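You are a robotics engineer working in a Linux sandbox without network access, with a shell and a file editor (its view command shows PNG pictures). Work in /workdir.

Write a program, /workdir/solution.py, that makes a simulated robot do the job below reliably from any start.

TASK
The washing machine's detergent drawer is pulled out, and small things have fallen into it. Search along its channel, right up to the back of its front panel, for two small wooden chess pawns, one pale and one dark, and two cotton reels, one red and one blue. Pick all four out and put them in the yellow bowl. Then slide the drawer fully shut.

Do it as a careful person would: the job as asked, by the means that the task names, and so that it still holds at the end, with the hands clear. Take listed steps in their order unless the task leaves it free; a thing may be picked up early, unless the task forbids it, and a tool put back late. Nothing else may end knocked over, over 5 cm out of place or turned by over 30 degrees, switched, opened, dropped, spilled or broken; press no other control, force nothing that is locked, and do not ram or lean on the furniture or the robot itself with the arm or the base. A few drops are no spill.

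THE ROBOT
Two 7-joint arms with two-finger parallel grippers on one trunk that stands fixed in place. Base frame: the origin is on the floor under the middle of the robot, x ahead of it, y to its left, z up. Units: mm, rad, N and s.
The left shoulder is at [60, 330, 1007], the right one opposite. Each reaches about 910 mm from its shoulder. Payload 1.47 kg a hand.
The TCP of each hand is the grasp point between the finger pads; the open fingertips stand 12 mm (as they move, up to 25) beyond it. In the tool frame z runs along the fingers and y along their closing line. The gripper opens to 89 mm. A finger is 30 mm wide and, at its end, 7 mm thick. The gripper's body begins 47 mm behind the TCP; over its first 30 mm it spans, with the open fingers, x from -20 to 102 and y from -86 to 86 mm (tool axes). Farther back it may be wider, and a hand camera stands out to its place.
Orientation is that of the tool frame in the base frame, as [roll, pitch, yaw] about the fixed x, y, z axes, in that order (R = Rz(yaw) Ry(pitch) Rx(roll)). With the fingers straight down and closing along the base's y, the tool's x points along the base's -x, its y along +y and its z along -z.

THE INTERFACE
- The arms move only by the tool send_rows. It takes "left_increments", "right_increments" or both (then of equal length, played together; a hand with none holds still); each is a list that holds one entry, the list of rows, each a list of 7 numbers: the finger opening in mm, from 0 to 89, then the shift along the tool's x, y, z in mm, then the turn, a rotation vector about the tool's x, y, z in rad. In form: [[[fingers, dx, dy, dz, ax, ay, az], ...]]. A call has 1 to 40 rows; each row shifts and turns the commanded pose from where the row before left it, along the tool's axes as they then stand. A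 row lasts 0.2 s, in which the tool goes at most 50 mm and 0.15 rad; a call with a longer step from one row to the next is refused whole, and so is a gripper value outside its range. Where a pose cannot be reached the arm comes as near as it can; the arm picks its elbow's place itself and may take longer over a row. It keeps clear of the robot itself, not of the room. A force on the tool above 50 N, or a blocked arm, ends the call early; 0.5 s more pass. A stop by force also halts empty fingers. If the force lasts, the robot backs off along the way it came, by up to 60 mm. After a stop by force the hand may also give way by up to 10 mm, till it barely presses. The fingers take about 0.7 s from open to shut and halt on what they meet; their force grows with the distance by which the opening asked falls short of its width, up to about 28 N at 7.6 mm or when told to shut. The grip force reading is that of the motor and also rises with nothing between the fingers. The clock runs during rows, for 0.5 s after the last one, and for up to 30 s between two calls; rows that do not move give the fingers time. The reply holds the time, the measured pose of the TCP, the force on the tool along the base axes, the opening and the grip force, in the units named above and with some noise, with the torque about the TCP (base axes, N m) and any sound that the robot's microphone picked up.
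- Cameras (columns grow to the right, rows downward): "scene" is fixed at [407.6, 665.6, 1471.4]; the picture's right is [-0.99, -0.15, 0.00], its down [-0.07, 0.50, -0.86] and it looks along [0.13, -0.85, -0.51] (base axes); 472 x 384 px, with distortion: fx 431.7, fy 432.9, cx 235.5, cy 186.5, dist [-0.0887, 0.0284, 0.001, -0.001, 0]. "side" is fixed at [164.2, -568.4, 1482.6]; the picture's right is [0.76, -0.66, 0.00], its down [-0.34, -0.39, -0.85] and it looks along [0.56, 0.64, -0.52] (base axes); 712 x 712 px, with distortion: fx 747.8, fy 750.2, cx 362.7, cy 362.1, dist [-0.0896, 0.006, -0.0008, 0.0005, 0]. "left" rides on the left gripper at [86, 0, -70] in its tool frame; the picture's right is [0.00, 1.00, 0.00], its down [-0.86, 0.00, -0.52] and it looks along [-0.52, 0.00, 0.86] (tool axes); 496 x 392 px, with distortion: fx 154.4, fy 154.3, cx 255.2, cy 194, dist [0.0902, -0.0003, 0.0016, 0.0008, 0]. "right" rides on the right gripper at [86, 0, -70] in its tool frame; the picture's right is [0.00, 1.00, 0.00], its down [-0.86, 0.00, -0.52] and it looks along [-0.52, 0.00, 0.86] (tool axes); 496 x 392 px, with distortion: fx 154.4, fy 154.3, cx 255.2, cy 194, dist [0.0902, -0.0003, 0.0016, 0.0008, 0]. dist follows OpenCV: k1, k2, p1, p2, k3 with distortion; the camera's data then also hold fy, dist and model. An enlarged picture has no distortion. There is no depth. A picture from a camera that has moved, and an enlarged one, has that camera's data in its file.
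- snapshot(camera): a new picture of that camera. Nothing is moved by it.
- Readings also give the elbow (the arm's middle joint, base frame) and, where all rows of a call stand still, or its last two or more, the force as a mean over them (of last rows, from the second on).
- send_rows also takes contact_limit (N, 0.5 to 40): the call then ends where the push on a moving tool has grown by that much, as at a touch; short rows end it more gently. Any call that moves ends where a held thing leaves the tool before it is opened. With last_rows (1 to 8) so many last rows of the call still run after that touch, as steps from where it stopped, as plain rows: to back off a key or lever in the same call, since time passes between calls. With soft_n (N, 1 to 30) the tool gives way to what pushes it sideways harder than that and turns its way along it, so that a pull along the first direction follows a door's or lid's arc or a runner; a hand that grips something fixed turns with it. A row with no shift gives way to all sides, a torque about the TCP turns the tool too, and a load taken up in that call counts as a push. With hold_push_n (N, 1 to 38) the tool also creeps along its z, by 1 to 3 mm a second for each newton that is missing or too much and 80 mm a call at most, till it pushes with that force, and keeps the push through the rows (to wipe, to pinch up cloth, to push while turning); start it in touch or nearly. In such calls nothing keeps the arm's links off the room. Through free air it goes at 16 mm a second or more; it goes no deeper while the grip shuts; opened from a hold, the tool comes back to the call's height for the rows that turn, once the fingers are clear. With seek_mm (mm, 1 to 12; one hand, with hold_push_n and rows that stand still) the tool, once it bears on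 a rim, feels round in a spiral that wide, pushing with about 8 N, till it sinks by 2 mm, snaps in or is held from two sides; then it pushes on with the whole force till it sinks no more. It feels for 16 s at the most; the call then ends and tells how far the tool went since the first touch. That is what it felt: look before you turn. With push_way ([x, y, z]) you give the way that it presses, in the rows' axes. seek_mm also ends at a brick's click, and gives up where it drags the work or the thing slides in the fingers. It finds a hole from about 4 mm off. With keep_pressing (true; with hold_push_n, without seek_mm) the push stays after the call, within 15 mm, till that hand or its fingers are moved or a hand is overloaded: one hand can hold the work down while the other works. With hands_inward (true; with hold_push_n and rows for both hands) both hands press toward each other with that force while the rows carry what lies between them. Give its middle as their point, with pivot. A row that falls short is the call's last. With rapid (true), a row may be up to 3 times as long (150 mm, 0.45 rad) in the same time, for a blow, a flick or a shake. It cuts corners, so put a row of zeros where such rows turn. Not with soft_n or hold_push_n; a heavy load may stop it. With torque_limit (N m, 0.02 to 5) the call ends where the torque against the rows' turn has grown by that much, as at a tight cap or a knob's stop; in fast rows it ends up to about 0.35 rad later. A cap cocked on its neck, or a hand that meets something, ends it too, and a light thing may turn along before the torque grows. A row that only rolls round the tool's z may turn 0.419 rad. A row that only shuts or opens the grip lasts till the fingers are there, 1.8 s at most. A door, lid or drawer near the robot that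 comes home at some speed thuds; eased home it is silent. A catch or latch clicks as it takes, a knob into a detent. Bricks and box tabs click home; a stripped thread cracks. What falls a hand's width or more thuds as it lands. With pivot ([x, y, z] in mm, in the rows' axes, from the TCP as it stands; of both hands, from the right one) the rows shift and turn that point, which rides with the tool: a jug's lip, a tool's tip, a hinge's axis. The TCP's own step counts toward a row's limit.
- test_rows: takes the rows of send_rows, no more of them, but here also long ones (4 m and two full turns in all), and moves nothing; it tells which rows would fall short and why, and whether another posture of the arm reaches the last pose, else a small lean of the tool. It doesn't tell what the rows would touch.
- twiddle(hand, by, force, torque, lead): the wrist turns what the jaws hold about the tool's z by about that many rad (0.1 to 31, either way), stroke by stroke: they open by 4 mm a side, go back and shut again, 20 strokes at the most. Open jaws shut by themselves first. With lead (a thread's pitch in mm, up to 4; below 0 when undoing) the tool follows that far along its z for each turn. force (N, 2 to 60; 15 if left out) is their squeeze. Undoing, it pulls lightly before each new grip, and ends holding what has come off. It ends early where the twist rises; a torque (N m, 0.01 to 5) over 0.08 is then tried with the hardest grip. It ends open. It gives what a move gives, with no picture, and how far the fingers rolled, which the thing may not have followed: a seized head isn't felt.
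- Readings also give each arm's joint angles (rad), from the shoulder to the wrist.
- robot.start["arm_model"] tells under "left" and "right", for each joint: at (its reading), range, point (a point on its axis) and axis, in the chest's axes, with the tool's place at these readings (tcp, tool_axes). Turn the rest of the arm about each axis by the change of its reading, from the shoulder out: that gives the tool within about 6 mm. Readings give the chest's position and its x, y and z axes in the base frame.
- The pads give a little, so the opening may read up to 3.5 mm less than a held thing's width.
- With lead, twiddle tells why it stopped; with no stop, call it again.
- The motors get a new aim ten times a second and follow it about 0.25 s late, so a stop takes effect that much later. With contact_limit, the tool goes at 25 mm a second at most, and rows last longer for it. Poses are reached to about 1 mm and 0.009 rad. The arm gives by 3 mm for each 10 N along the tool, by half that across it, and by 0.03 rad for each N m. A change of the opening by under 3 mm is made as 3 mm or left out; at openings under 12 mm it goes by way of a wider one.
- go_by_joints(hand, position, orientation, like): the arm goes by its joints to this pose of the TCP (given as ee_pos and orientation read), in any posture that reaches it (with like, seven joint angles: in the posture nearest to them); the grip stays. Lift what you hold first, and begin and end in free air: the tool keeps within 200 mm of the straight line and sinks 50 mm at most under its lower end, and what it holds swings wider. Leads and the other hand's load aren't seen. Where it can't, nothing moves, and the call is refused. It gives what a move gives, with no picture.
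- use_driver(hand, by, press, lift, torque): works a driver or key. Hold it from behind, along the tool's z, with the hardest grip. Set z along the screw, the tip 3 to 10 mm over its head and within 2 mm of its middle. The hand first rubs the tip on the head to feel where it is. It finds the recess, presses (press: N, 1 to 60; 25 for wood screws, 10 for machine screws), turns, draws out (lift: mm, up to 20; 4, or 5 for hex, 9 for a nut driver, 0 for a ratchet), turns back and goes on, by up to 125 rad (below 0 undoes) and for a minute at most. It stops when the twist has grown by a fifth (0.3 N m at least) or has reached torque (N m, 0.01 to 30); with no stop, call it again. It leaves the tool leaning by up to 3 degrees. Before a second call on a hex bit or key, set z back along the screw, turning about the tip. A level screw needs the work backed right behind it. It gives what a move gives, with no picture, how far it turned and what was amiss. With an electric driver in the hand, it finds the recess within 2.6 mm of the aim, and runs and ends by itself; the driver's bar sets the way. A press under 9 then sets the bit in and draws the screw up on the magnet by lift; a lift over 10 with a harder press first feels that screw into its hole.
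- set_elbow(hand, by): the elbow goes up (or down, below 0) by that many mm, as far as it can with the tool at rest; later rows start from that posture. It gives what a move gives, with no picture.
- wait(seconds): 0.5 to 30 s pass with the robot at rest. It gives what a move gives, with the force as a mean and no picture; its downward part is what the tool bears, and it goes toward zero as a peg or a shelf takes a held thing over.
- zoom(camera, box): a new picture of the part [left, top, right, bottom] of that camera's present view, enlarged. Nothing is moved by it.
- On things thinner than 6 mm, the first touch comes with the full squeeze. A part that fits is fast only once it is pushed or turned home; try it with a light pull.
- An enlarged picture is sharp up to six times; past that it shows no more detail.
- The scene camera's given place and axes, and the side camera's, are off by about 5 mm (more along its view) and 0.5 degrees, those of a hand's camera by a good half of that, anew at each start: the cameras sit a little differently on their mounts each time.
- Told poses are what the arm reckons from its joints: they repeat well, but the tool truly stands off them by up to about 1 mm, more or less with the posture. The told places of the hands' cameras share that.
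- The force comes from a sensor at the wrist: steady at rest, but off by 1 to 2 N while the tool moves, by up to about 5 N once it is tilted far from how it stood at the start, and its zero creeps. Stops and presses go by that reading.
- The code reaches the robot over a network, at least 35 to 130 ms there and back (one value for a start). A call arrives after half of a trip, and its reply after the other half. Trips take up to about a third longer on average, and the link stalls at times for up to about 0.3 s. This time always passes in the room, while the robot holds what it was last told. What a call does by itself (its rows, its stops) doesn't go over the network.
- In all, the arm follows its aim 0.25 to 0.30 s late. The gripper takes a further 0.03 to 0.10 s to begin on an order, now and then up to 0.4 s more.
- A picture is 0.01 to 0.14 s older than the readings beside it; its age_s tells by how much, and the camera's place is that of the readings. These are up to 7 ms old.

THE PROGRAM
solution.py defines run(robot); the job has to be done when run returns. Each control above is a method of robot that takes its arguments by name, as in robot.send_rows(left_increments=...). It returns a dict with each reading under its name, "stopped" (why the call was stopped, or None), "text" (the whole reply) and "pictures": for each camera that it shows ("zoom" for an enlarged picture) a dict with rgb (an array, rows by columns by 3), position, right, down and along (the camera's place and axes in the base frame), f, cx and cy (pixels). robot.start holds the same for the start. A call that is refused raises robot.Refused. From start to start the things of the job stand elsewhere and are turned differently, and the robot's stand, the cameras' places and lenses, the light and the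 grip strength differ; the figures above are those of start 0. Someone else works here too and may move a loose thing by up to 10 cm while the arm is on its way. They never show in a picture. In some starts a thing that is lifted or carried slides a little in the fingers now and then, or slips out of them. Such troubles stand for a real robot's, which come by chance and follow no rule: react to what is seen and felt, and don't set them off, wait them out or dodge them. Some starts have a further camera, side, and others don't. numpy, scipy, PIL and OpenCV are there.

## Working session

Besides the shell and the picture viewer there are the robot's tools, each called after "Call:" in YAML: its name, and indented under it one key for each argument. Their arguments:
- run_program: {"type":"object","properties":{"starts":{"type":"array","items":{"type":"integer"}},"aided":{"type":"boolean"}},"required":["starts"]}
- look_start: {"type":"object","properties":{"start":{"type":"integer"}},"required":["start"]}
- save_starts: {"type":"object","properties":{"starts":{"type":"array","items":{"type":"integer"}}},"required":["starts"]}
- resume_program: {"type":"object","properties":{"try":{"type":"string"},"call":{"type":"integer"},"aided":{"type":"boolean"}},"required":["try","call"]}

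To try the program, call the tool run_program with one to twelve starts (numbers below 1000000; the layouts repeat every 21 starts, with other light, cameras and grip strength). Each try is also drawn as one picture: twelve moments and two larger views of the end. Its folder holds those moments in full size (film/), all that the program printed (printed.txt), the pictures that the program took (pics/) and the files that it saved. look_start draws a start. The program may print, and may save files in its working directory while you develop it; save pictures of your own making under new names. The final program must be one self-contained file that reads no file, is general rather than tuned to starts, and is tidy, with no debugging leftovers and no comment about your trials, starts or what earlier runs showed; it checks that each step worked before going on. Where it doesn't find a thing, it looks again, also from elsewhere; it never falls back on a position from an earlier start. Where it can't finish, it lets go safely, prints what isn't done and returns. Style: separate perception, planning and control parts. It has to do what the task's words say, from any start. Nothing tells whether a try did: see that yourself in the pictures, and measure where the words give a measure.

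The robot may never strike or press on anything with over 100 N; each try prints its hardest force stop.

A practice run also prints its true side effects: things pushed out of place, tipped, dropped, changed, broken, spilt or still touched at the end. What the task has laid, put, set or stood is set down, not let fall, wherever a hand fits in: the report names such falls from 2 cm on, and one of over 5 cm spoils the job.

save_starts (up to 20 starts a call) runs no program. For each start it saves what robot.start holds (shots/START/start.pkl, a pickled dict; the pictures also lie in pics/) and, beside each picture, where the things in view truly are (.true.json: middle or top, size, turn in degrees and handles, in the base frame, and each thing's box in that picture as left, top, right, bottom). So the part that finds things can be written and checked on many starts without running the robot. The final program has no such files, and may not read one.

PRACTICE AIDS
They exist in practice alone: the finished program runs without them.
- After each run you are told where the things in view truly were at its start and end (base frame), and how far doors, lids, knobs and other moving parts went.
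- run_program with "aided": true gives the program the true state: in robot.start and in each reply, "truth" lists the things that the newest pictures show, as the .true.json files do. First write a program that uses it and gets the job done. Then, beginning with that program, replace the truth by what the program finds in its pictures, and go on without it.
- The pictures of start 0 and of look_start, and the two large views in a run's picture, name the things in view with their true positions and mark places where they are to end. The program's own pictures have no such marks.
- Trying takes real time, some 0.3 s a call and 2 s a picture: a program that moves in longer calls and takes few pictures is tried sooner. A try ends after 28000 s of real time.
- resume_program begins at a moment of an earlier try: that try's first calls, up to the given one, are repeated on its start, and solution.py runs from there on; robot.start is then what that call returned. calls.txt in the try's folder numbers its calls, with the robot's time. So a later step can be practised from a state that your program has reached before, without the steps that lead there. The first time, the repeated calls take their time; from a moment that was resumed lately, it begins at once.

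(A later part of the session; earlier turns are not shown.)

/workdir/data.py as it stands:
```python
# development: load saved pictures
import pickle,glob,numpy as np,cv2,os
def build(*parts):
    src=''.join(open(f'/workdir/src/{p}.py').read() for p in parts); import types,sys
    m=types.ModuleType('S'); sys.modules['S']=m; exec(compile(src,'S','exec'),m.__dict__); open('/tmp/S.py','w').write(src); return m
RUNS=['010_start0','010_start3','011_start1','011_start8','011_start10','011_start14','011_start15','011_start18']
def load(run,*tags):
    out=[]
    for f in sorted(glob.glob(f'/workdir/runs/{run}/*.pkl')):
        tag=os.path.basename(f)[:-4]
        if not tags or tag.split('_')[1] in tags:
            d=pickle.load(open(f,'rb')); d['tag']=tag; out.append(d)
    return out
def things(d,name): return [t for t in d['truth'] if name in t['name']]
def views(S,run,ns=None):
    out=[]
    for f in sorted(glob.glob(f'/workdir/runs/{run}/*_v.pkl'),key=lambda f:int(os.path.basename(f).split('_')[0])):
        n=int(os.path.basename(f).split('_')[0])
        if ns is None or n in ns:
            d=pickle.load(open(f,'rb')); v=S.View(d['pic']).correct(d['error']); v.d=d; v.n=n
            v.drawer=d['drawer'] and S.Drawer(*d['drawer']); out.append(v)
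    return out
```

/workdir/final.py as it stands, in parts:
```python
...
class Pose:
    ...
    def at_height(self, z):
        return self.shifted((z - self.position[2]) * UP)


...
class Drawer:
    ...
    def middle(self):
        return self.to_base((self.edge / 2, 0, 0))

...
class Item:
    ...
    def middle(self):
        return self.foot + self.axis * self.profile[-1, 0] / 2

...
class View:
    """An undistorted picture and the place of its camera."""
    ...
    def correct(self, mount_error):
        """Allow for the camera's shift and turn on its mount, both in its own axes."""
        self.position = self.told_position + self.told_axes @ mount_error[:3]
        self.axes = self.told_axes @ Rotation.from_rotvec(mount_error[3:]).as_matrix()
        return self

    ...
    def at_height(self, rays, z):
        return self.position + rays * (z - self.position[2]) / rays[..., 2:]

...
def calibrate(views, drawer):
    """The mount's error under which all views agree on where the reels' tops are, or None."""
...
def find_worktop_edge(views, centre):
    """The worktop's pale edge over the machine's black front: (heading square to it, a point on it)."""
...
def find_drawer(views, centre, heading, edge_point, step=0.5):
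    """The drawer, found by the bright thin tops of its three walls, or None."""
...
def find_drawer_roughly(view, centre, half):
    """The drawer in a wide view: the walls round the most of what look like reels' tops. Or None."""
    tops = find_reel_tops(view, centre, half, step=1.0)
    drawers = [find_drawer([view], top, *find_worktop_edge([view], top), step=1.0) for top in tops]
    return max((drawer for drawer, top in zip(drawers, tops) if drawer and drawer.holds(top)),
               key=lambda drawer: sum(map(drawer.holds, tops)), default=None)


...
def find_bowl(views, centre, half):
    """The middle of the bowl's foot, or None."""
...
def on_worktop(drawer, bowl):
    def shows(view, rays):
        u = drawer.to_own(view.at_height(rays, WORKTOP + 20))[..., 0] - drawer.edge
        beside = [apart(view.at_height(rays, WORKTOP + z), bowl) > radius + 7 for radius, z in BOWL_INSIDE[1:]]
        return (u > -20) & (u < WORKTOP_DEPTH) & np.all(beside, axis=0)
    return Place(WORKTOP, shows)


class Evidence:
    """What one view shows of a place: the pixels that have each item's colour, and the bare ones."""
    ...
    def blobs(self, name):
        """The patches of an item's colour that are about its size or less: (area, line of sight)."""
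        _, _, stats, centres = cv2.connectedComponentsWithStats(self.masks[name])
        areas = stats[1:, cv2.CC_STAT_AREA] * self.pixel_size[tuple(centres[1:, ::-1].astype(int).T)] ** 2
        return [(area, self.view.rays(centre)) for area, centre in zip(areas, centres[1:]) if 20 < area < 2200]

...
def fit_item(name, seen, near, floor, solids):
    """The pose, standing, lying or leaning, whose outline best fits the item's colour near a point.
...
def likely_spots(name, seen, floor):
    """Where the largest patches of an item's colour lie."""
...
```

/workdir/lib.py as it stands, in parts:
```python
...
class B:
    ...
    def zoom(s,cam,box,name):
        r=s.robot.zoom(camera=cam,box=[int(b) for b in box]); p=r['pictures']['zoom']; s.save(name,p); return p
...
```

Call:
run_program:
  starts: [1050,2101,3152,4203,5254,6305,7356,8407,9458,10509,11560,12611]

```text
start 1050: the program ran to its end; ended at 283 s after 185 calls; force stops 0; side effects: none; picture: runs/034_start1050/film.png
truly, at the start (base frame, mm): chess pawn middle [443.0, -27.0, 780.0], turned -121.0 degrees; cereal bowl middle [791.0, 4.0, 940.0], turned -159.0 degrees; chess pawn middle [454.0, 22.0, 780.0], turned -178.0 degrees; cotton reel middle [498.0, -34.0, 784.0], turned -96.0 degrees; cotton reel middle [505.0, 26.0, 784.0], turned -96.0 degrees; detergent drawer middle [458.0, 3.0, 780.0], slid to 130.0 (shut 0.0, open 130.0)
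truly, at the end (base frame, mm): chess pawn middle [782.0, -14.0, 937.0], turned -119.0 degrees; cereal bowl middle [791.0, 4.0, 940.0], turned -159.0 degrees; chess pawn middle [806.0, -20.0, 941.0], turned 170.0 degrees; cotton reel middle [812.0, 14.0, 941.0], turned -85.0 degrees; cotton reel middle [782.0, 22.0, 941.0], turned -133.0 degrees; detergent drawer middle [587.0, -11.0, 780.0], slid to -0.0 (shut 0.0, open 130.0); washing machine delay button middle [517.0, -195.0, 752.0], slid to -0.0 (shut 0.0, open 2.0); washing machine speed button middle [510.0, -260.0, 752.0], slid to -0.0 (shut 0.0, open 2.0); washing machine start button middle [503.0, -324.0, 752.0], slid to -0.0 (shut 0.0, open 2.0)
truly, parts that move: detergent drawer slides from 0 (shut) to 130 (open) mm: 130 at the start, -0 to 130 on the way, -0 at the end; washing machine delay button slides from 0 (shut) to 2 (open) mm: -0 at the start, -0 to -0 on the way, -0 at the end; washing machine speed button slides from 0 (shut) to 2 (open) mm: -0 at the start, -0 to -0 on the way, -0 at the end; washing machine start button slides from 0 (shut) to 2 (open) mm: -0 at the start, -0 to -0 on the way, -0 at the end; washer door turns from 0 (shut) to 125 (open) degrees: 0 at the start, 0 to 0 on the way, 0 at the end; kitchen tap lever turns from 0 (shut) to 28 (open) degrees: -0 at the start, -0 to -0 on the way, -0 at the end; tap spout turns from 0 (shut) to 85 (open) degrees: 0 at the start, 0 to 0 on the way, 0 at the end; washing machine programme dial turns from 0 (shut) to 315 (open) degrees: 0 at the start, 0 to 0 on the way, 0 at the end
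Done: both pawns and both reels are in the bowl, and the drawer is shut.

start 2101: the program ran to its end; ended at 351 s after 234 calls; force stops 0; side effects: none; picture: runs/034_start2101/film.png
truly, at the start (base frame, mm): chess pawn middle [336.0, 112.0, 780.0], turned -91.0 degrees; cereal bowl middle [855.0, 100.0, 940.0], turned 142.0 degrees; chess pawn middle [335.0, 185.0, 780.0], turned 112.0 degrees; cotton reel middle [378.0, 106.0, 784.0], turned -91.0 degrees; cotton reel middle [379.0, 166.0, 784.0], turned -91.0 degrees; detergent drawer middle [335.0, 139.0, 780.0], slid to 130.0 (shut 0.0, open 130.0)
truly, at the end (base frame, mm): chess pawn middle [870.0, 80.0, 940.0], turned -115.0 degrees; cereal bowl middle [851.0, 99.0, 940.0], turned 142.0 degrees; chess pawn middle [845.0, 76.0, 937.0], turned 124.0 degrees; cotton reel middle [872.0, 109.0, 943.0], turned -76.0 degrees; cotton reel middle [834.0, 109.0, 941.0], turned -139.0 degrees; detergent drawer middle [465.0, 137.0, 780.0], slid to -0.0 (shut 0.0, open 130.0); washing machine delay button middle [412.0, -52.0, 752.0], slid to -0.0 (shut 0.0, open 2.0); washing machine speed button middle [411.0, -117.0, 752.0], slid to -0.0 (shut 0.0, open 2.0); laundry capsule middle [464.0, -478.0, 944.0], turned -91.0 degrees; laundry capsule middle [463.0, -528.0, 944.0], turned -91.0 degrees; laundry capsule middle [464.0, -478.0, 924.0], turned -91.0 degrees; fabric softener bottle middle [602.0, -460.0, 1045.0], turned -101.0 degrees; laundry capsule tub middle [487.0, -503.0, 952.0], turned -91.0 degrees; washing machine start button middle [410.0, -182.0, 752.0], slid to -0.0 (shut 0.0, open 2.0); laundry capsule middle [510.0, -479.0, 924.0], turned -91.0 degrees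; laundry capsule middle [509.0, -529.0, 924.0], turned -91.0 degrees
truly, parts that move: detergent drawer slides from 0 (shut) to 130 (open) mm: 130 at the start, -0 to 130 on the way, -0 at the end; washing machine delay button slides from 0 (shut) to 2 (open) mm: -0 at the start, -0 to -0 on the way, -0 at the end; washing machine speed button slides from 0 (shut) to 2 (open) mm: -0 at the start, -0 to -0 on the way, -0 at the end; washing machine start button slides from 0 (shut) to 2 (open) mm: -0 at the start, -0 to -0 on the way, -0 at the end; washer door turns from 0 (shut) to 125 (open) degrees: 0 at the start, 0 to 0 on the way, 0 at the end; washing machine programme dial turns from 0 (shut) to 315 (open) degrees: 0 at the start, 0 to 0 on the way, 0 at the end; kitchen tap lever turns from 0 (shut) to 28 (open) degrees: -0 at the start, -0 to -0 on the way, -0 at the end
Done: both pawns and both reels are in the bowl, and the drawer is shut.

start 3152: the program ran to its end; ended at 278 s after 179 calls; force stops 0; side effects: none; picture: runs/034_start3152/film.png
truly, at the start (base frame, mm): chess pawn middle [383.0, 27.0, 780.0], turned -89.0 degrees; cereal bowl middle [760.0, 58.0, 940.0], turned -12.0 degrees; chess pawn middle [382.0, 77.0, 780.0], turned -89.0 degrees; cotton reel middle [426.0, 23.0, 784.0], turned -89.0 degrees; cotton reel middle [425.0, 83.0, 784.0], turned -89.0 degrees; detergent drawer middle [381.0, 55.0, 780.0], slid to 130.0 (shut 0.0, open 130.0)
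truly, at the end (base frame, mm): chess pawn middle [772.0, 37.0, 939.0], turned -117.0 degrees; cereal bowl middle [760.0, 58.0, 940.0], turned -12.0 degrees; chess pawn middle [746.0, 43.0, 937.0], turned -92.0 degrees; cotton reel middle [746.0, 71.0, 941.0], turned -77.0 degrees; cotton reel middle [776.0, 74.0, 941.0], turned -161.0 degrees; detergent drawer middle [511.0, 57.0, 780.0], slid to -0.0 (shut 0.0, open 130.0); washing machine delay button middle [465.0, -134.0, 752.0], slid to -0.0 (shut 0.0, open 2.0); washing machine speed button middle [466.0, -199.0, 752.0], slid to -0.0 (shut 0.0, open 2.0)
truly, parts that move: detergent drawer slides from 0 (shut) to 130 (open) mm: 130 at the start, -0 to 130 on the way, -0 at the end; washing machine delay button slides from 0 (shut) to 2 (open) mm: -0 at the start, -0 to -0 on the way, -0 at the end; washing machine speed button slides from 0 (shut) to 2 (open) mm: -0 at the start, -0 to -0 on the way, -0 at the end; washing machine start button slides from 0 (shut) to 2 (open) mm: -0 at the start, -0 to -0 on the way, -0 at the end; washer door turns from 0 (shut) to 125 (open) degrees: 0 at the start, 0 to 0 on the way, 0 at the end; washing machine programme dial turns from 0 (shut) to 315 (open) degrees: 0 at the start, 0 to 0 on the way, 0 at the end; kitchen tap lever turns from 0 (shut) to 28 (open) degrees: -0 at the start, -0 to -0 on the way, -0 at the end; tap spout turns from 0 (shut) to 85 (open) degrees: 0 at the start, 0 to 0 on the way, 0 at the end
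Done: both pawns and both reels are in the bowl, and the drawer is shut.

start 4203: the program ran to its end; ended at 337 s after 168 calls; force stops 0; side effects: none; picture: runs/034_start4203/film.png
truly, at the start (base frame, mm): chess pawn middle [256.0, 81.0, 780.0], turned -92.0 degrees; cereal bowl middle [569.0, -51.0, 940.0], turned 136.0 degrees; chess pawn middle [246.0, 150.0, 780.0], turned -27.0 degrees; cotton reel middle [299.0, 74.0, 784.0], turned -92.0 degrees; cotton reel middle [312.0, 141.0, 784.0], turned 172.0 degrees; detergent drawer middle [256.0, 108.0, 780.0], slid to 130.0 (shut 0.0, open 130.0); washing machine delay button middle [329.0, -85.0, 752.0], slid to -0.0 (shut 0.0, open 2.0)
truly, at the end (base frame, mm): chess pawn middle [584.0, -70.0, 937.0], turned -134.0 degrees; cereal bowl middle [570.0, -51.0, 940.0], turned 136.0 degrees; chess pawn middle [560.0, -73.0, 939.0], turned -24.0 degrees; cotton reel middle [579.0, -31.0, 941.0], turned -89.0 degrees; cotton reel middle [549.0, -42.0, 941.0], turned -167.0 degrees; detergent drawer middle [386.0, 103.0, 780.0], slid to -0.0 (shut 0.0, open 130.0); washing machine delay button middle [329.0, -85.0, 752.0], slid to -0.0 (shut 0.0, open 2.0); washing machine speed button middle [326.0, -150.0, 752.0], slid to -0.0 (shut 0.0, open 2.0); washing machine start button middle [323.0, -215.0, 752.0], slid to -0.0 (shut 0.0, open 2.0)
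truly, parts that move: detergent drawer slides from 0 (shut) to 130 (open) mm: 130 at the start, -0 to 130 on the way, -0 at the end; washing machine delay button slides from 0 (shut) to 2 (open) mm: -0 at the start, -0 to -0 on the way, -0 at the end; washing machine speed button slides from 0 (shut) to 2 (open) mm: -0 at the start, -0 to -0 on the way, -0 at the end; washing machine start button slides from 0 (shut) to 2 (open) mm: -0 at the start, -0 to -0 on the way, -0 at the end; washing machine programme dial turns from 0 (shut) to 315 (open) degrees: 0 at the start, 0 to 0 on the way, 0 at the end; washer door turns from 0 (shut) to 125 (open) degrees: 0 at the start, 0 to 0 on the way, 0 at the end
Done: both pawns and both reels are in the bowl, and the drawer is shut.

start 5254: the program ran to its end; ended at 275 s after 146 calls; force stops 0; side effects: none; picture: runs/034_start5254/film.png
truly, at the start (base frame, mm): chess pawn middle [343.0, 104.0, 780.0], turned -85.0 degrees; cereal bowl middle [584.0, 105.0, 940.0], turned -86.0 degrees; chess pawn middle [339.0, 154.0, 780.0], turned -85.0 degrees; cotton reel middle [386.0, 103.0, 784.0], turned -85.0 degrees; cotton reel middle [381.0, 163.0, 784.0], turned -85.0 degrees; detergent drawer middle [339.0, 131.0, 780.0], slid to 130.0 (shut 0.0, open 130.0)
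truly, at the end (base frame, mm): chess pawn middle [591.0, 84.0, 937.0], turned -119.0 degrees; cereal bowl middle [584.0, 106.0, 940.0], turned -86.0 degrees; chess pawn middle [566.0, 90.0, 937.0], turned -92.0 degrees; cotton reel middle [599.0, 117.0, 941.0], turned -4.0 degrees; cotton reel middle [569.0, 123.0, 941.0], turned -154.0 degrees; detergent drawer middle [469.0, 142.0, 780.0], slid to -0.0 (shut 0.0, open 130.0); washing machine delay button middle [435.0, -52.0, 752.0], slid to -0.0 (shut 0.0, open 2.0); washing machine speed button middle [440.0, -116.0, 752.0], slid to -0.0 (shut 0.0, open 2.0); washing machine start button middle [445.0, -181.0, 752.0], slid to -0.0 (shut 0.0, open 2.0); laundry capsule middle [528.0, -470.0, 944.0], turned -85.0 degrees; laundry capsule middle [532.0, -520.0, 944.0], turned -85.0 degrees; laundry capsule middle [528.0, -470.0, 924.0], turned -85.0 degrees; laundry capsule tub middle [553.0, -493.0, 952.0], turned -85.0 degrees
truly, parts that move: detergent drawer slides from 0 (shut) to 130 (open) mm: 130 at the start, -0 to 130 on the way, -0 at the end; washing machine delay button slides from 0 (shut) to 2 (open) mm: -0 at the start, -0 to -0 on the way, -0 at the end; washing machine speed button slides from 0 (shut) to 2 (open) mm: -0 at the start, -0 to -0 on the way, -0 at the end; washing machine start button slides from 0 (shut) to 2 (open) mm: -0 at the start, -0 to -0 on the way, -0 at the end; washer door turns from 0 (shut) to 125 (open) degrees: 0 at the start, 0 to 0 on the way, 0 at the end; washing machine programme dial turns from 0 (shut) to 315 (open) degrees: 0 at the start, 0 to 0 on the way, 0 at the end
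Done: both pawns and both reels are in the bowl, and the drawer is shut.

start 6305: the program ran to its end; ended at 467 s after 232 calls; force stops 0; side effects: none; picture: runs/034_start6305/film.png
truly, at the start (base frame, mm): chess pawn middle [352.0, 78.0, 780.0], turned -88.0 degrees; cereal bowl middle [628.0, 161.0, 940.0], turned -92.0 degrees; chess pawn middle [351.0, 128.0, 780.0], turned -88.0 degrees; cotton reel middle [395.0, 75.0, 784.0], turned -88.0 degrees; cotton reel middle [394.0, 135.0, 784.0], turned -88.0 degrees; detergent drawer middle [350.0, 106.0, 780.0], slid to 130.0 (shut 0.0, open 130.0)
truly, at the end (base frame, mm): chess pawn middle [614.0, 140.0, 940.0], turned -90.0 degrees; cereal bowl middle [628.0, 161.0, 940.0], turned -92.0 degrees; chess pawn middle [637.0, 140.0, 937.0], turned -67.0 degrees; cotton reel middle [634.0, 168.0, 941.0], turned 5.0 degrees; cotton reel middle [606.0, 169.0, 944.0], turned -60.0 degrees; detergent drawer middle [480.0, 109.0, 780.0], slid to -0.0 (shut 0.0, open 130.0); washing machine delay button middle [435.0, -82.0, 752.0], slid to -0.0 (shut 0.0, open 2.0); washing machine speed button middle [437.0, -147.0, 752.0], slid to -0.0 (shut 0.0, open 2.0); laundry capsule middle [505.0, -506.0, 944.0], turned -88.0 degrees; washing machine start button middle [439.0, -212.0, 752.0], slid to -0.0 (shut 0.0, open 2.0); laundry capsule middle [505.0, -506.0, 924.0], turned -88.0 degrees; laundry capsule middle [507.0, -556.0, 944.0], turned -88.0 degrees; laundry capsule tub middle [529.0, -530.0, 952.0], turned -88.0 degrees; fabric softener bottle middle [643.0, -482.0, 1045.0], turned -98.0 degrees
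truly, parts that move: detergent drawer slides from 0 (shut) to 130 (open) mm: 130 at the start, -0 to 130 on the way, -0 at the end; washing machine delay button slides from 0 (shut) to 2 (open) mm: -0 at the start, -0 to -0 on the way, -0 at the end; washing machine speed button slides from 0 (shut) to 2 (open) mm: -0 at the start, -0 to -0 on the way, -0 at the end; washing machine start button slides from 0 (shut) to 2 (open) mm: -0 at the start, -0 to -0 on the way, -0 at the end; washer door turns from 0 (shut) to 125 (open) degrees: 0 at the start, 0 to 0 on the way, 0 at the end; kitchen tap lever turns from 0 (shut) to 28 (open) degrees: -0 at the start, -0 to -0 on the way, -0 at the end; tap spout turns from 0 (shut) to 85 (open) degrees: 0 at the start, 0 to 0 on the way, 0 at the end; washing machine programme dial turns from 0 (shut) to 315 (open) degrees: 0 at the start, 0 to 0 on the way, 0 at the end
Done: both pawns and both reels are in the bowl, and the drawer is shut.

start 7356: the program ran to its end; ended at 733 s after 385 calls; force stops 0; side effects: none; picture: runs/034_start7356/film.png
truly, at the start (base frame, mm): chess pawn middle [326.0, -36.0, 780.0], turned -93.0 degrees; cereal bowl middle [791.0, -77.0, 940.0], turned 178.0 degrees; chess pawn middle [329.0, 14.0, 780.0], turned -93.0 degrees; cotton reel middle [369.0, -43.0, 784.0], turned -93.0 degrees; cotton reel middle [372.0, 17.0, 784.0], turned -93.0 degrees; detergent drawer middle [327.0, -9.0, 780.0], slid to 130.0 (shut 0.0, open 130.0)
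truly, at the end (base frame, mm): chess pawn middle [801.0, -97.0, 937.0], turned -42.0 degrees; cereal bowl middle [791.0, -77.0, 940.0], turned 178.0 degrees; chess pawn middle [363.0, 28.0, 770.0], turned -137.0 degrees; cotton reel middle [775.0, -73.0, 935.0], turned -90.0 degrees; cotton reel middle [814.0, -71.0, 944.0], turned -99.0 degrees; detergent drawer middle [327.0, -9.0, 780.0], slid to 130.0 (shut 0.0, open 130.0); washing machine delay button middle [396.0, -203.0, 752.0], slid to -0.0 (shut 0.0, open 2.0); washing machine speed button middle [393.0, -268.0, 752.0], slid to -0.0 (shut 0.0, open 2.0); washing machine start button middle [389.0, -333.0, 752.0], slid to -0.0 (shut 0.0, open 2.0); washing machine programme dial middle [376.0, -444.0, 776.0], turned to 0.0 degrees (shut 0.0, open 315.0)
truly, parts that move: detergent drawer slides from 0 (shut) to 130 (open) mm: 130 at the start, 79.5 to 130 on the way, 130 at the end; washing machine delay button slides from 0 (shut) to 2 (open) mm: -0 at the start, -0 to -0 on the way, -0 at the end; washing machine speed button slides from 0 (shut) to 2 (open) mm: -0 at the start, -0 to -0 on the way, -0 at the end; washing machine programme dial turns from 0 (shut) to 315 (open) degrees: 0 at the start, 0 to 0 on the way, 0 at the end; washing machine start button slides from 0 (shut) to 2 (open) mm: -0 at the start, -0 to -0 on the way, -0 at the end; washer door turns from 0 (shut) to 125 (open) degrees: 0 at the start, 0 to 0 on the way, 0 at the end; kitchen tap lever turns from 0 (shut) to 28 (open) degrees: -0 at the start, -0 to -0 on the way, -0 at the end
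The dark pawn has slipped out of the fingers.
Stopped, because the fingers cannot get at the dark pawn. Not done: the dark pawn is not in the bowl; the drawer is not shut.

start 8407: the program ran to its end; ended at 298 s after 176 calls; force stops 0; side effects: none; picture: runs/034_start8407/film.png
truly, at the start (base frame, mm): chess pawn middle [295.0, 151.0, 780.0], turned -85.0 degrees; cereal bowl middle [677.0, 18.0, 940.0], turned 125.0 degrees; chess pawn middle [291.0, 201.0, 780.0], turned -85.0 degrees; cotton reel middle [338.0, 150.0, 784.0], turned -85.0 degrees; cotton reel middle [333.0, 210.0, 784.0], turned -85.0 degrees; detergent drawer middle [291.0, 179.0, 780.0], slid to 130.0 (shut 0.0, open 130.0)
truly, at the end (base frame, mm): chess pawn middle [694.0, 6.0, 937.0], turned -96.0 degrees; cereal bowl middle [677.0, 18.0, 940.0], turned 125.0 degrees; chess pawn middle [664.0, 0.0, 937.0], turned -44.0 degrees; cotton reel middle [679.0, 41.0, 941.0], turned -86.0 degrees; cotton reel middle [655.0, 24.0, 944.0], turned -104.0 degrees; detergent drawer middle [421.0, 190.0, 780.0], slid to -0.0 (shut 0.0, open 130.0); washing machine delay button middle [388.0, -4.0, 752.0], slid to -0.0 (shut 0.0, open 2.0); washing machine speed button middle [394.0, -68.0, 752.0], slid to -0.0 (shut 0.0, open 2.0); laundry capsule middle [485.0, -422.0, 944.0], turned -85.0 degrees; laundry capsule middle [489.0, -472.0, 944.0], turned -85.0 degrees; laundry capsule middle [485.0, -422.0, 924.0], turned -85.0 degrees; laundry capsule tub middle [510.0, -445.0, 952.0], turned -85.0 degrees; fabric softener bottle middle [621.0, -389.0, 1045.0], turned -95.0 degrees; washing machine start button middle [400.0, -133.0, 752.0], slid to -0.0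 (shut 0.0, open 2.0); laundry capsule middle [531.0, -418.0, 924.0], turned -85.0 degrees; laundry capsule middle [535.0, -467.0, 924.0], turned -85.0 degrees
truly, parts that move: detergent drawer slides from 0 (shut) to 130 (open) mm: 130 at the start, -0 to 130 on the way, -0 at the end; washing machine delay button slides from 0 (shut) to 2 (open) mm: -0 at the start, -0 to -0 on the way, -0 at the end; washing machine speed button slides from 0 (shut) to 2 (open) mm: -0 at the start, -0 to -0 on the way, -0 at the end; washing machine start button slides from 0 (shut) to 2 (open) mm: -0 at the start, -0 to -0 on the way, -0 at the end; washer door turns from 0 (shut) to 125 (open) degrees: 0 at the start, 0 to 0 on the way, 0 at the end; washing machine programme dial turns from 0 (shut) to 315 (open) degrees: 0 at the start, 0 to 0 on the way, 0 at the end
Done: both pawns and both reels are in the bowl, and the drawer is shut.

start 9458: the program ran to its end; ended at 872 s after 728 calls; force stops 0; side effects: none; picture: runs/034_start9458/film.png
truly, at the start (base frame, mm): chess pawn middle [410.0, -41.0, 780.0], turned 26.0 degrees; cereal bowl middle [829.0, 23.0, 940.0], turned -167.0 degrees; chess pawn middle [420.0, 52.0, 780.0], turned 163.0 degrees; cotton reel middle [468.0, -28.0, 784.0], turned -94.0 degrees; cotton reel middle [472.0, 32.0, 784.0], turned -94.0 degrees; detergent drawer middle [426.0, 7.0, 780.0], slid to 130.0 (shut 0.0, open 130.0)
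truly, at the end (base frame, mm): chess pawn middle [605.0, -46.0, 930.0], turned -12.0 degrees; cereal bowl middle [829.0, 23.0, 940.0], turned -167.0 degrees; chess pawn middle [836.0, -1.0, 940.0], turned -173.0 degrees; cotton reel middle [851.0, 28.0, 941.0], turned -67.0 degrees; cotton reel middle [817.0, 38.0, 941.0], turned -119.0 degrees; detergent drawer middle [426.0, 7.0, 780.0], slid to 130.0 (shut 0.0, open 130.0); reed sticks box middle [1074.0, -93.0, 1216.0], turned -94.0 degrees; spiky plant middle [1099.0, 9.0, 1211.0], turned -94.0 degrees; kitchen tap lever middle [1013.0, 310.0, 1015.0], turned to -0.0 degrees (shut 0.0, open 28.0)
truly, parts that move: detergent drawer slides from 0 (shut) to 130 (open) mm: 130 at the start, 84.2 to 130 on the way, 130 at the end; washing machine delay button slides from 0 (shut) to 2 (open) mm: -0 at the start, -0 to -0 on the way, -0 at the end; washing machine speed button slides from 0 (shut) to 2 (open) mm: -0 at the start, -0 to -0 on the way, -0 at the end; washing machine start button slides from 0 (shut) to 2 (open) mm: -0 at the start, -0 to -0 on the way, -0 at the end; washing machine programme dial turns from 0 (shut) to 315 (open) degrees: 0 at the start, 0 to 0 on the way, 0 at the end; washer door turns from 0 (shut) to 125 (open) degrees: 0 at the start, 0 to 0 on the way, 0 at the end; kitchen tap lever turns from 0 (shut) to 28 (open) degrees: -0 at the start, -0 to -0 on the way, -0 at the end; tap spout turns from 0 (shut) to 85 (open) degrees: 0 at the start, 0 to 0 on the way, 0 at the end
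The pale pawn has slipped out of the fingers.
Stopped, because something could not be found or reached. Not done: the pale pawn is not in the bowl; the drawer is not shut.

start 10509: the program ran to its end; ended at 290 s after 176 calls; force stops 0; side effects: none; picture: runs/034_start10509/film.png
truly, at the start (base frame, mm): chess pawn middle [311.0, 29.0, 780.0], turned -96.0 degrees; cereal bowl middle [681.0, 5.0, 940.0], turned -121.0 degrees; chess pawn middle [316.0, 78.0, 780.0], turned -96.0 degrees; cotton reel middle [353.0, 19.0, 784.0], turned -96.0 degrees; cotton reel middle [360.0, 79.0, 784.0], turned -96.0 degrees; detergent drawer middle [313.0, 56.0, 780.0], slid to 130.0 (shut 0.0, open 130.0)
truly, at the end (base frame, mm): chess pawn middle [691.0, -17.0, 939.0], turned -94.0 degrees; cereal bowl middle [681.0, 5.0, 940.0], turned -121.0 degrees; chess pawn middle [665.0, -10.0, 938.0], turned -98.0 degrees; cotton reel middle [665.0, 20.0, 943.0], turned -126.0 degrees; cotton reel middle [700.0, 19.0, 941.0], turned -171.0 degrees; detergent drawer middle [442.0, 42.0, 780.0], slid to -0.0 (shut 0.0, open 130.0); washing machine delay button middle [371.0, -142.0, 752.0], slid to -0.0 (shut 0.0, open 2.0); washing machine speed button middle [364.0, -207.0, 752.0], slid to -0.0 (shut 0.0, open 2.0); fabric softener bottle middle [522.0, -566.0, 1045.0], turned -106.0 degrees; laundry capsule middle [382.0, -571.0, 944.0], turned -96.0 degrees; laundry capsule middle [382.0, -571.0, 924.0], turned -96.0 degrees; laundry capsule tub middle [402.0, -598.0, 952.0], turned -96.0 degrees; washing machine start button middle [357.0, -271.0, 752.0], slid to -0.0 (shut 0.0, open 2.0); laundry capsule middle [377.0, -620.0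, 944.0], turned -96.0 degrees; laundry capsule middle [428.0, -576.0, 924.0], turned -96.0 degrees; cookery book middle [583.0, -583.0, 1035.0], turned -96.0 degrees
truly, parts that move: detergent drawer slides from 0 (shut) to 130 (open) mm: 130 at the start, -0 to 130 on the way, -0 at the end; washing machine delay button slides from 0 (shut) to 2 (open) mm: -0 at the start, -0 to -0 on the way, -0 at the end; washing machine speed button slides from 0 (shut) to 2 (open) mm: -0 at the start, -0 to -0 on the way, -0 at the end; washing machine start button slides from 0 (shut) to 2 (open) mm: -0 at the start, -0 to -0 on the way, -0 at the end; washer door turns from 0 (shut) to 125 (open) degrees: 0 at the start, 0 to 0 on the way, 0 at the end; washing machine programme dial turns from 0 (shut) to 315 (open) degrees: 0 at the start, 0 to 0 on the way, 0 at the end; kitchen tap lever turns from 0 (shut) to 28 (open) degrees: -0 at the start, -0 to -0 on the way, -0 at the end
Done: both pawns and both reels are in the bowl, and the drawer is shut.

start 11560: the program ran to its end; ended at 277 s after 181 calls; force stops 0; side effects: none; picture: runs/034_start11560/film.png
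truly, at the start (base frame, mm): chess pawn middle [451.0, 9.0, 780.0], turned -48.0 degrees; cereal bowl middle [789.0, 73.0, 940.0], turned -166.0 degrees; chess pawn middle [401.0, 45.0, 780.0], turned 94.0 degrees; cotton reel middle [487.0, 34.0, 784.0], turned -48.0 degrees; cotton reel middle [447.0, 79.0, 784.0], turned -48.0 degrees; detergent drawer middle [432.0, 29.0, 780.0], slid to 130.0 (shut 0.0, open 130.0)
truly, at the end (base frame, mm): chess pawn middle [806.0, 56.0, 937.0], turned -81.0 degrees; cereal bowl middle [789.0, 73.0, 940.0], turned -165.0 degrees; chess pawn middle [780.0, 51.0, 937.0], turned 59.0 degrees; cotton reel middle [808.0, 83.0, 943.0], turned -76.0 degrees; cotton reel middle [773.0, 85.0, 941.0], turned -150.0 degrees; detergent drawer middle [529.0, 115.0, 780.0], slid to -0.0 (shut 0.0, open 130.0); washing machine delay button middle [618.0, -60.0, 752.0], slid to -0.0 (shut 0.0, open 2.0); washing machine speed button middle [661.0, -109.0, 752.0], slid to -0.0 (shut 0.0, open 2.0); washing machine start button middle [704.0, -157.0, 752.0], slid to -0.0 (shut 0.0, open 2.0)
truly, parts that move: detergent drawer slides from 0 (shut) to 130 (open) mm: 130 at the start, -0 to 130 on the way, -0 at the end; washing machine delay button slides from 0 (shut) to 2 (open) mm: -0 at the start, -0 to -0 on the way, -0 at the end; washing machine speed button slides from 0 (shut) to 2 (open) mm: -0 at the start, -0 to -0 on the way, -0 at the end; washing machine start button slides from 0 (shut) to 2 (open) mm: -0 at the start, -0 to -0 on the way, -0 at the end; washer door turns from 0 (shut) to 125 (open) degrees: 0 at the start, 0 to 0 on the way, 0 at the end; washing machine programme dial turns from 0 (shut) to 315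 (open) degrees: 0 at the start, 0 to 0 on the way, 0 at the end
Done: both pawns and both reels are in the bowl, and the drawer is shut.

start 12611: the program ran to its end; ended at 364 s after 186 calls; force stops 0; side effects: none; picture: runs/034_start12611/film.png
truly, at the start (base frame, mm): chess pawn middle [354.0, -110.0, 780.0], turned -16.0 degrees; cereal bowl middle [657.0, -94.0, 940.0], turned -69.0 degrees; chess pawn middle [370.0, -40.0, 780.0], turned -93.0 degrees; cotton reel middle [423.0, -89.0, 784.0], turned 17.0 degrees; cotton reel middle [413.0, -38.0, 784.0], turned -93.0 degrees; detergent drawer middle [367.0, -63.0, 780.0], slid to 130.0 (shut 0.0, open 130.0)
truly, at the end (base frame, mm): chess pawn middle [642.0, -113.0, 937.0], turned -16.0 degrees; cereal bowl middle [657.0, -94.0, 940.0], turned -69.0 degrees; chess pawn middle [668.0, -115.0, 937.0], turned -115.0 degrees; cotton reel middle [671.0, -79.0, 941.0], turned 46.0 degrees; cotton reel middle [638.0, -80.0, 941.0], turned -115.0 degrees; detergent drawer middle [497.0, -69.0, 780.0], slid to -0.0 (shut 0.0, open 130.0); washing machine delay button middle [438.0, -257.0, 752.0], slid to -0.0 (shut 0.0, open 2.0); washing machine speed button middle [434.0, -322.0, 752.0], slid to -0.0 (shut 0.0, open 2.0); washing machine start button middle [431.0, -387.0, 752.0], slid to -0.0 (shut 0.0, open 2.0)
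truly, parts that move: detergent drawer slides from 0 (shut) to 130 (open) mm: 130 at the start, -0 to 130 on the way, -0 at the end; washing machine delay button slides from 0 (shut) to 2 (open) mm: -0 at the start, -0 to -0 on the way, -0 at the end; washing machine speed button slides from 0 (shut) to 2 (open) mm: -0 at the start, -0 to -0 on the way, -0 at the end; washing machine start button slides from 0 (shut) to 2 (open) mm: -0 at the start, -0 to -0 on the way, -0 at the end; washing machine programme dial turns from 0 (shut) to 315 (open) degrees: 0 at the start, 0 to 0 on the way, 0 at the end; washer door turns from 0 (shut) to 125 (open) degrees: 0 at the start, 0 to 0 on the way, 0 at the end; kitchen tap lever turns from 0 (shut) to 28 (open) degrees: -0 at the start, -0 to -0 on the way, -0 at the end
Done: both pawns and both reels are in the bowl, and the drawer is shut.
```

```bash
cd /workdir && ls runs/034_start9458/pics/*zoom.png | wc -l; cat runs/034_start9458/pics/$(ls runs/034_start9458/pics | grep zoom.json | tail -1); cat > mont.py <<'E'
# mont.py RUN first last [step] [cols] [w]: montage of zoom pictures by index
import sys,glob,cv2,numpy as np,os
a=sys.argv; F=sorted(glob.glob(f'/workdir/runs/{a[1]}/pics/*zoom.png'),key=lambda f:int(os.path.basename(f).split('_')[0]))
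st=int(a[4]) if len(a)>4 else 1; cols=int(a[5]) if len(a)>5 else 6; w=int(a[6]) if len(a)>6 else 300
out=[]
for k in range(int(a[2]),min(int(a[3])+1,len(F)),st):
    im=cv2.resize(cv2.imread(F[k]),(w,w*392//496),interpolation=cv2.INTER_AREA); cv2.putText(im,f'{k}:{os.path.basename(F[k]).split("_")[0]}',(3,16),0,0.55,(0,0,255),2); out.append(im)
while len(out)%cols: out.append(out[0]*0)
cv2.imwrite('/workdir/pics/m.png',np.vstack([np.hstack(out[k:k+cols]) for k in range(0,len(out),cols)]))
E
python mont.py 034_start9458 7 36
```

```text
140
{"position": [588.2, 21.6, 1138.8], "right": [0.0373, 0.9993, -0.0058], "down": [0.4103, -0.01, 0.9119], "along": [0.9112, -0.0364, -0.4104], "f": 604.8, "cx": 167.1, "cy": 539.9, "age_s": 0.042}
```

View /workdir/pics/m.png

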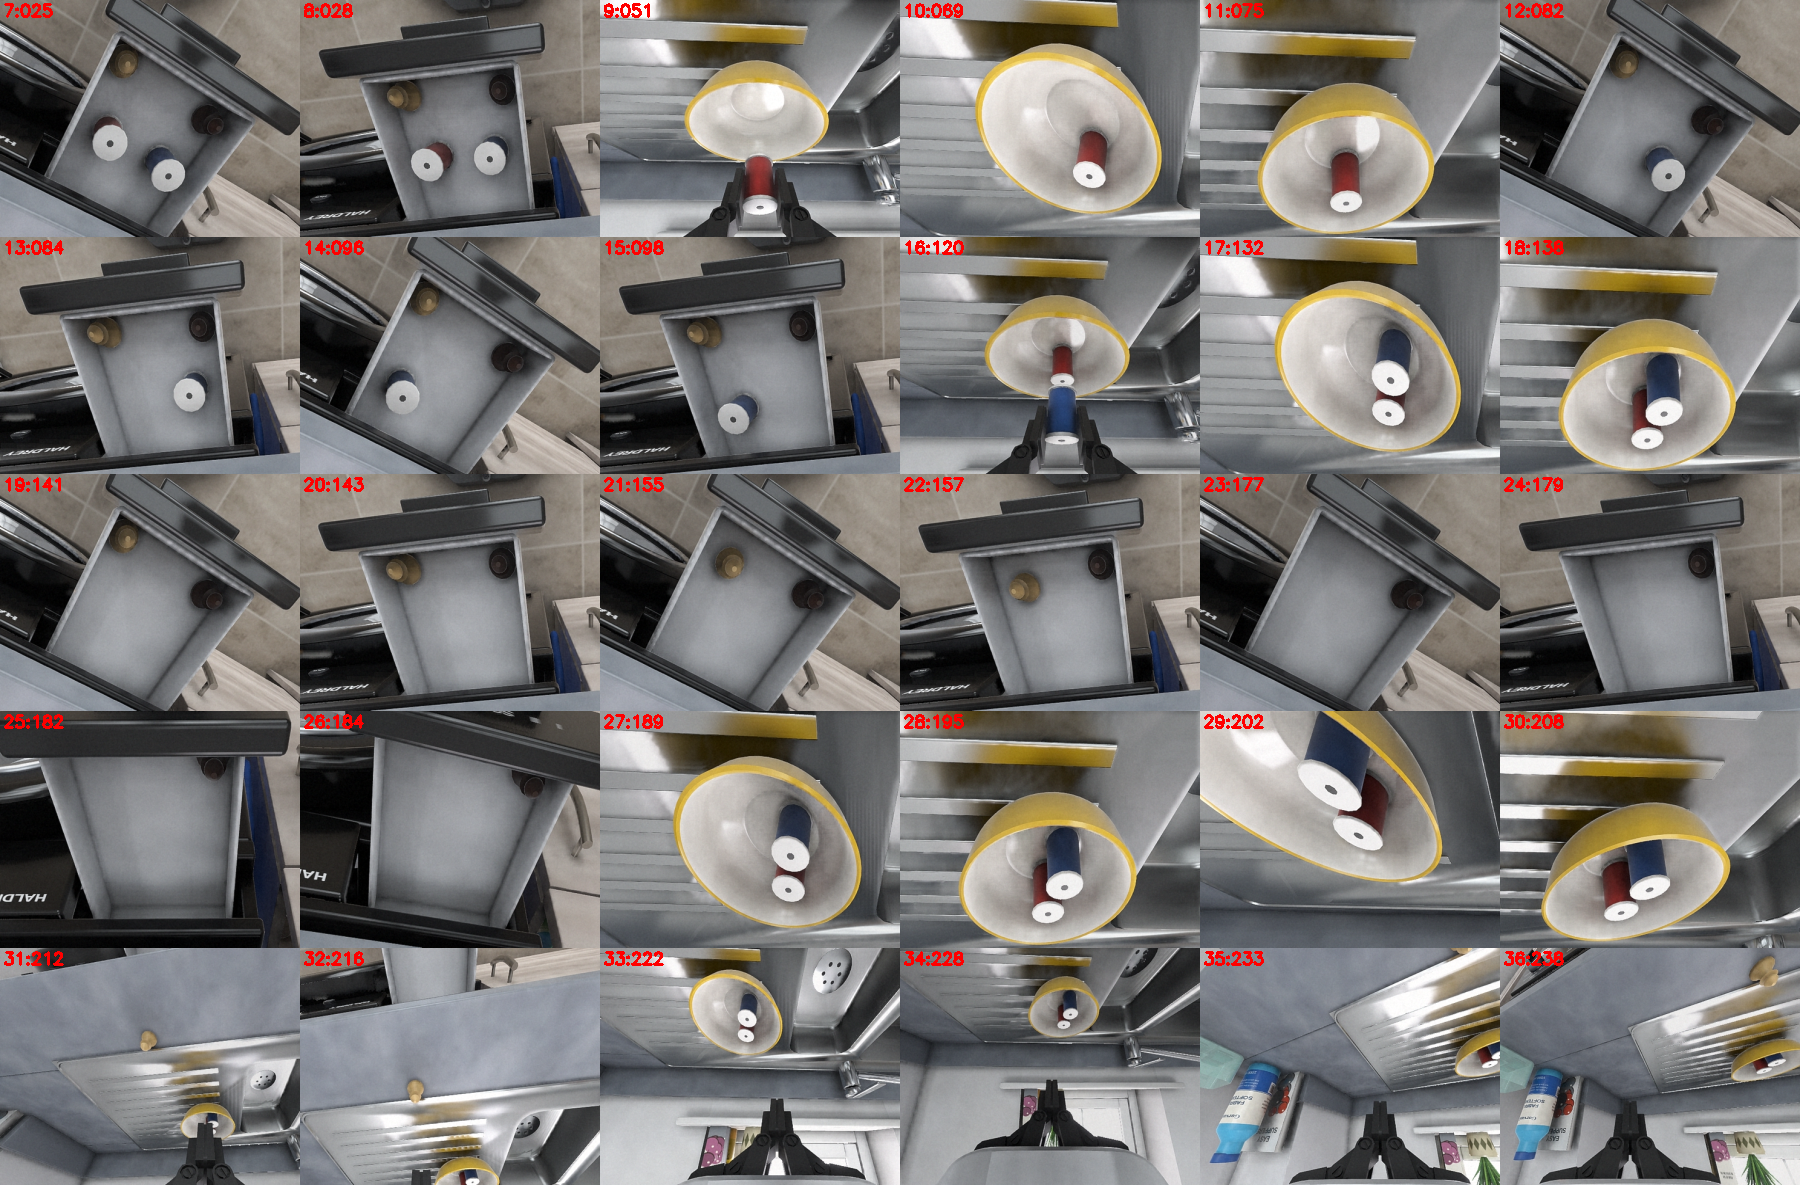

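```bash
cd /workdir && cat >> data.py <<'E'
import json
def zooms(S,run,ks):
    F=sorted(glob.glob(f'/workdir/runs/{run}/pics/*zoom.png'),key=lambda f:int(os.path.basename(f).split('_')[0])); out=[]
    for k in ks:
        j=json.load(open(F[k][:-3]+'json')); j['rgb']=cv2.imread(F[k])[...,::-1]; v=S.View(j); v.n=k; out.append(v)
    return out
def setup(S,run):
    """repeat the program's measuring from the saved zooms: (drawer, bowl, error)"""
    v=zooms(S,run,range(9)); d=S.find_drawer_roughly(v[0],np.array([400,0,811.]),330); b=S.find_bowl([v[1]],np.array([700,0,910.]),400)
    V=v[2:7]; e=S.calibrate(V,d); V=[x.correct(e) for x in V]
    return S.find_drawer(V,d.middle,*S.find_worktop_edge(V,d.middle)),b,e
E
cat > t14.py <<'E'
from data import *
S=build('a_head','b_shapes','c1_see','c2_items','d_plan')
run='034_start9458'; d,b,e=setup(S,run); b=np.array([829,23,910.]); print(d,b,e)
V=[v.correct(e) for v in zooms(S,run,[31,32])]; place=S.on_worktop(d,b)
seen=[S.Evidence(v,place) for v in V]
for ev in seen: print([(round(a),ev.view.at_height(r,928).round().tolist()) for a,r in ev.blobs('pale pawn')])
for spot in S.likely_spots('pale pawn',seen,910)+[np.array([605,-46,928.])]:
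    it,*r=S.fit_item('pale pawn',seen,spot,910,[]); print(spot.round(),it.middle.round(),it.axis.round(2),np.round(r,2))
out=[]
for ev in seen:
    im=ev.view.rgb.astype('u1'); m=im.copy(); m[ev.masks['pale pawn']>0]=(0,255,0); m[ev.masks['dark pawn']>0]=(255,0,255); m[ev.masks['blue reel']>0]=(0,0,255);m[ev.masks['red reel']>0]=(255,0,0); out.append(np.hstack([im,m]))
cv2.imwrite('pics/m.png',np.vstack(out)[...,::-1])
E
python t14.py
```

```text
Drawer(origin=array([395.56926579,   6.662427  ,   0.        ]), heading=np.float64(-0.0645771823237902), edge=np.float64(112.33275423435599)) [829.  23. 910.] [-6.61109258e-01  1.87872096e-01 -3.08531403e+00  9.89325975e-04
 -1.20661587e-03 -1.72277835e-03]
[(697, [603.0, -42.0, 928.0]), (2195, [652.0, 28.0, 928.0]), (63, [781.0, 59.0, 928.0])]
[(624, [600.0, -45.0, 928.0]), (2097, [648.0, -6.0, 928.0]), (306, [782.0, -17.0, 928.0])]
[652.  28. 928.] [657.   6. 920.] [ 0.36 -0.91 -0.19] [1.3612e+03 2.1000e-01 9.9000e-01]
[648.  -6. 928.] [658.   8. 920.] [ 0.37 -0.91 -0.19] [1.38847e+03 1.70000e-01 9.90000e-01]
[603. -42. 928.] [605. -46. 930.] [0. 0. 1.] [1.24931e+03 4.40000e-01 9.70000e-01]
[782. -17. 928.] [745.  21. 930.] [0. 0. 1.] [1.80473e+03 3.00000e-01 1.00000e+00]
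[605. -46. 928.] [605. -46. 930.] [0. 0. 1.] [1.27705e+03 4.60000e-01 9.70000e-01]
```

View /workdir/pics/m.png

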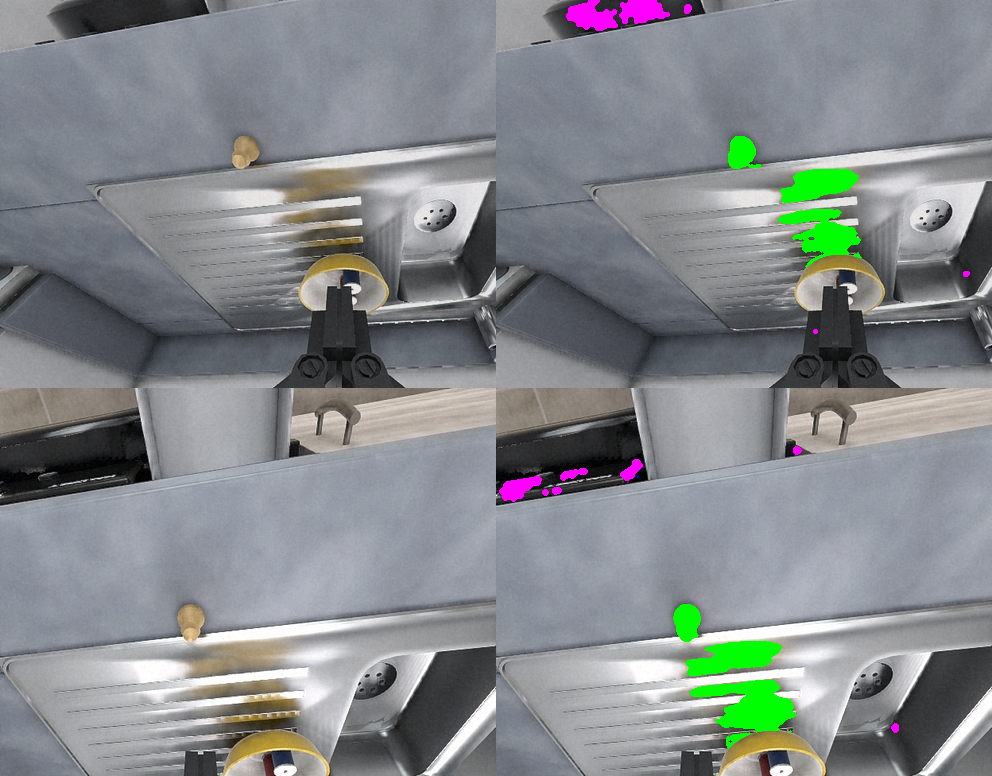

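```bash
cd /workdir && ls runs/034_start7356/pics/*zoom.png | wc -l; python mont.py 034_start7356 8 80 2 7 260
```

```text
62
```

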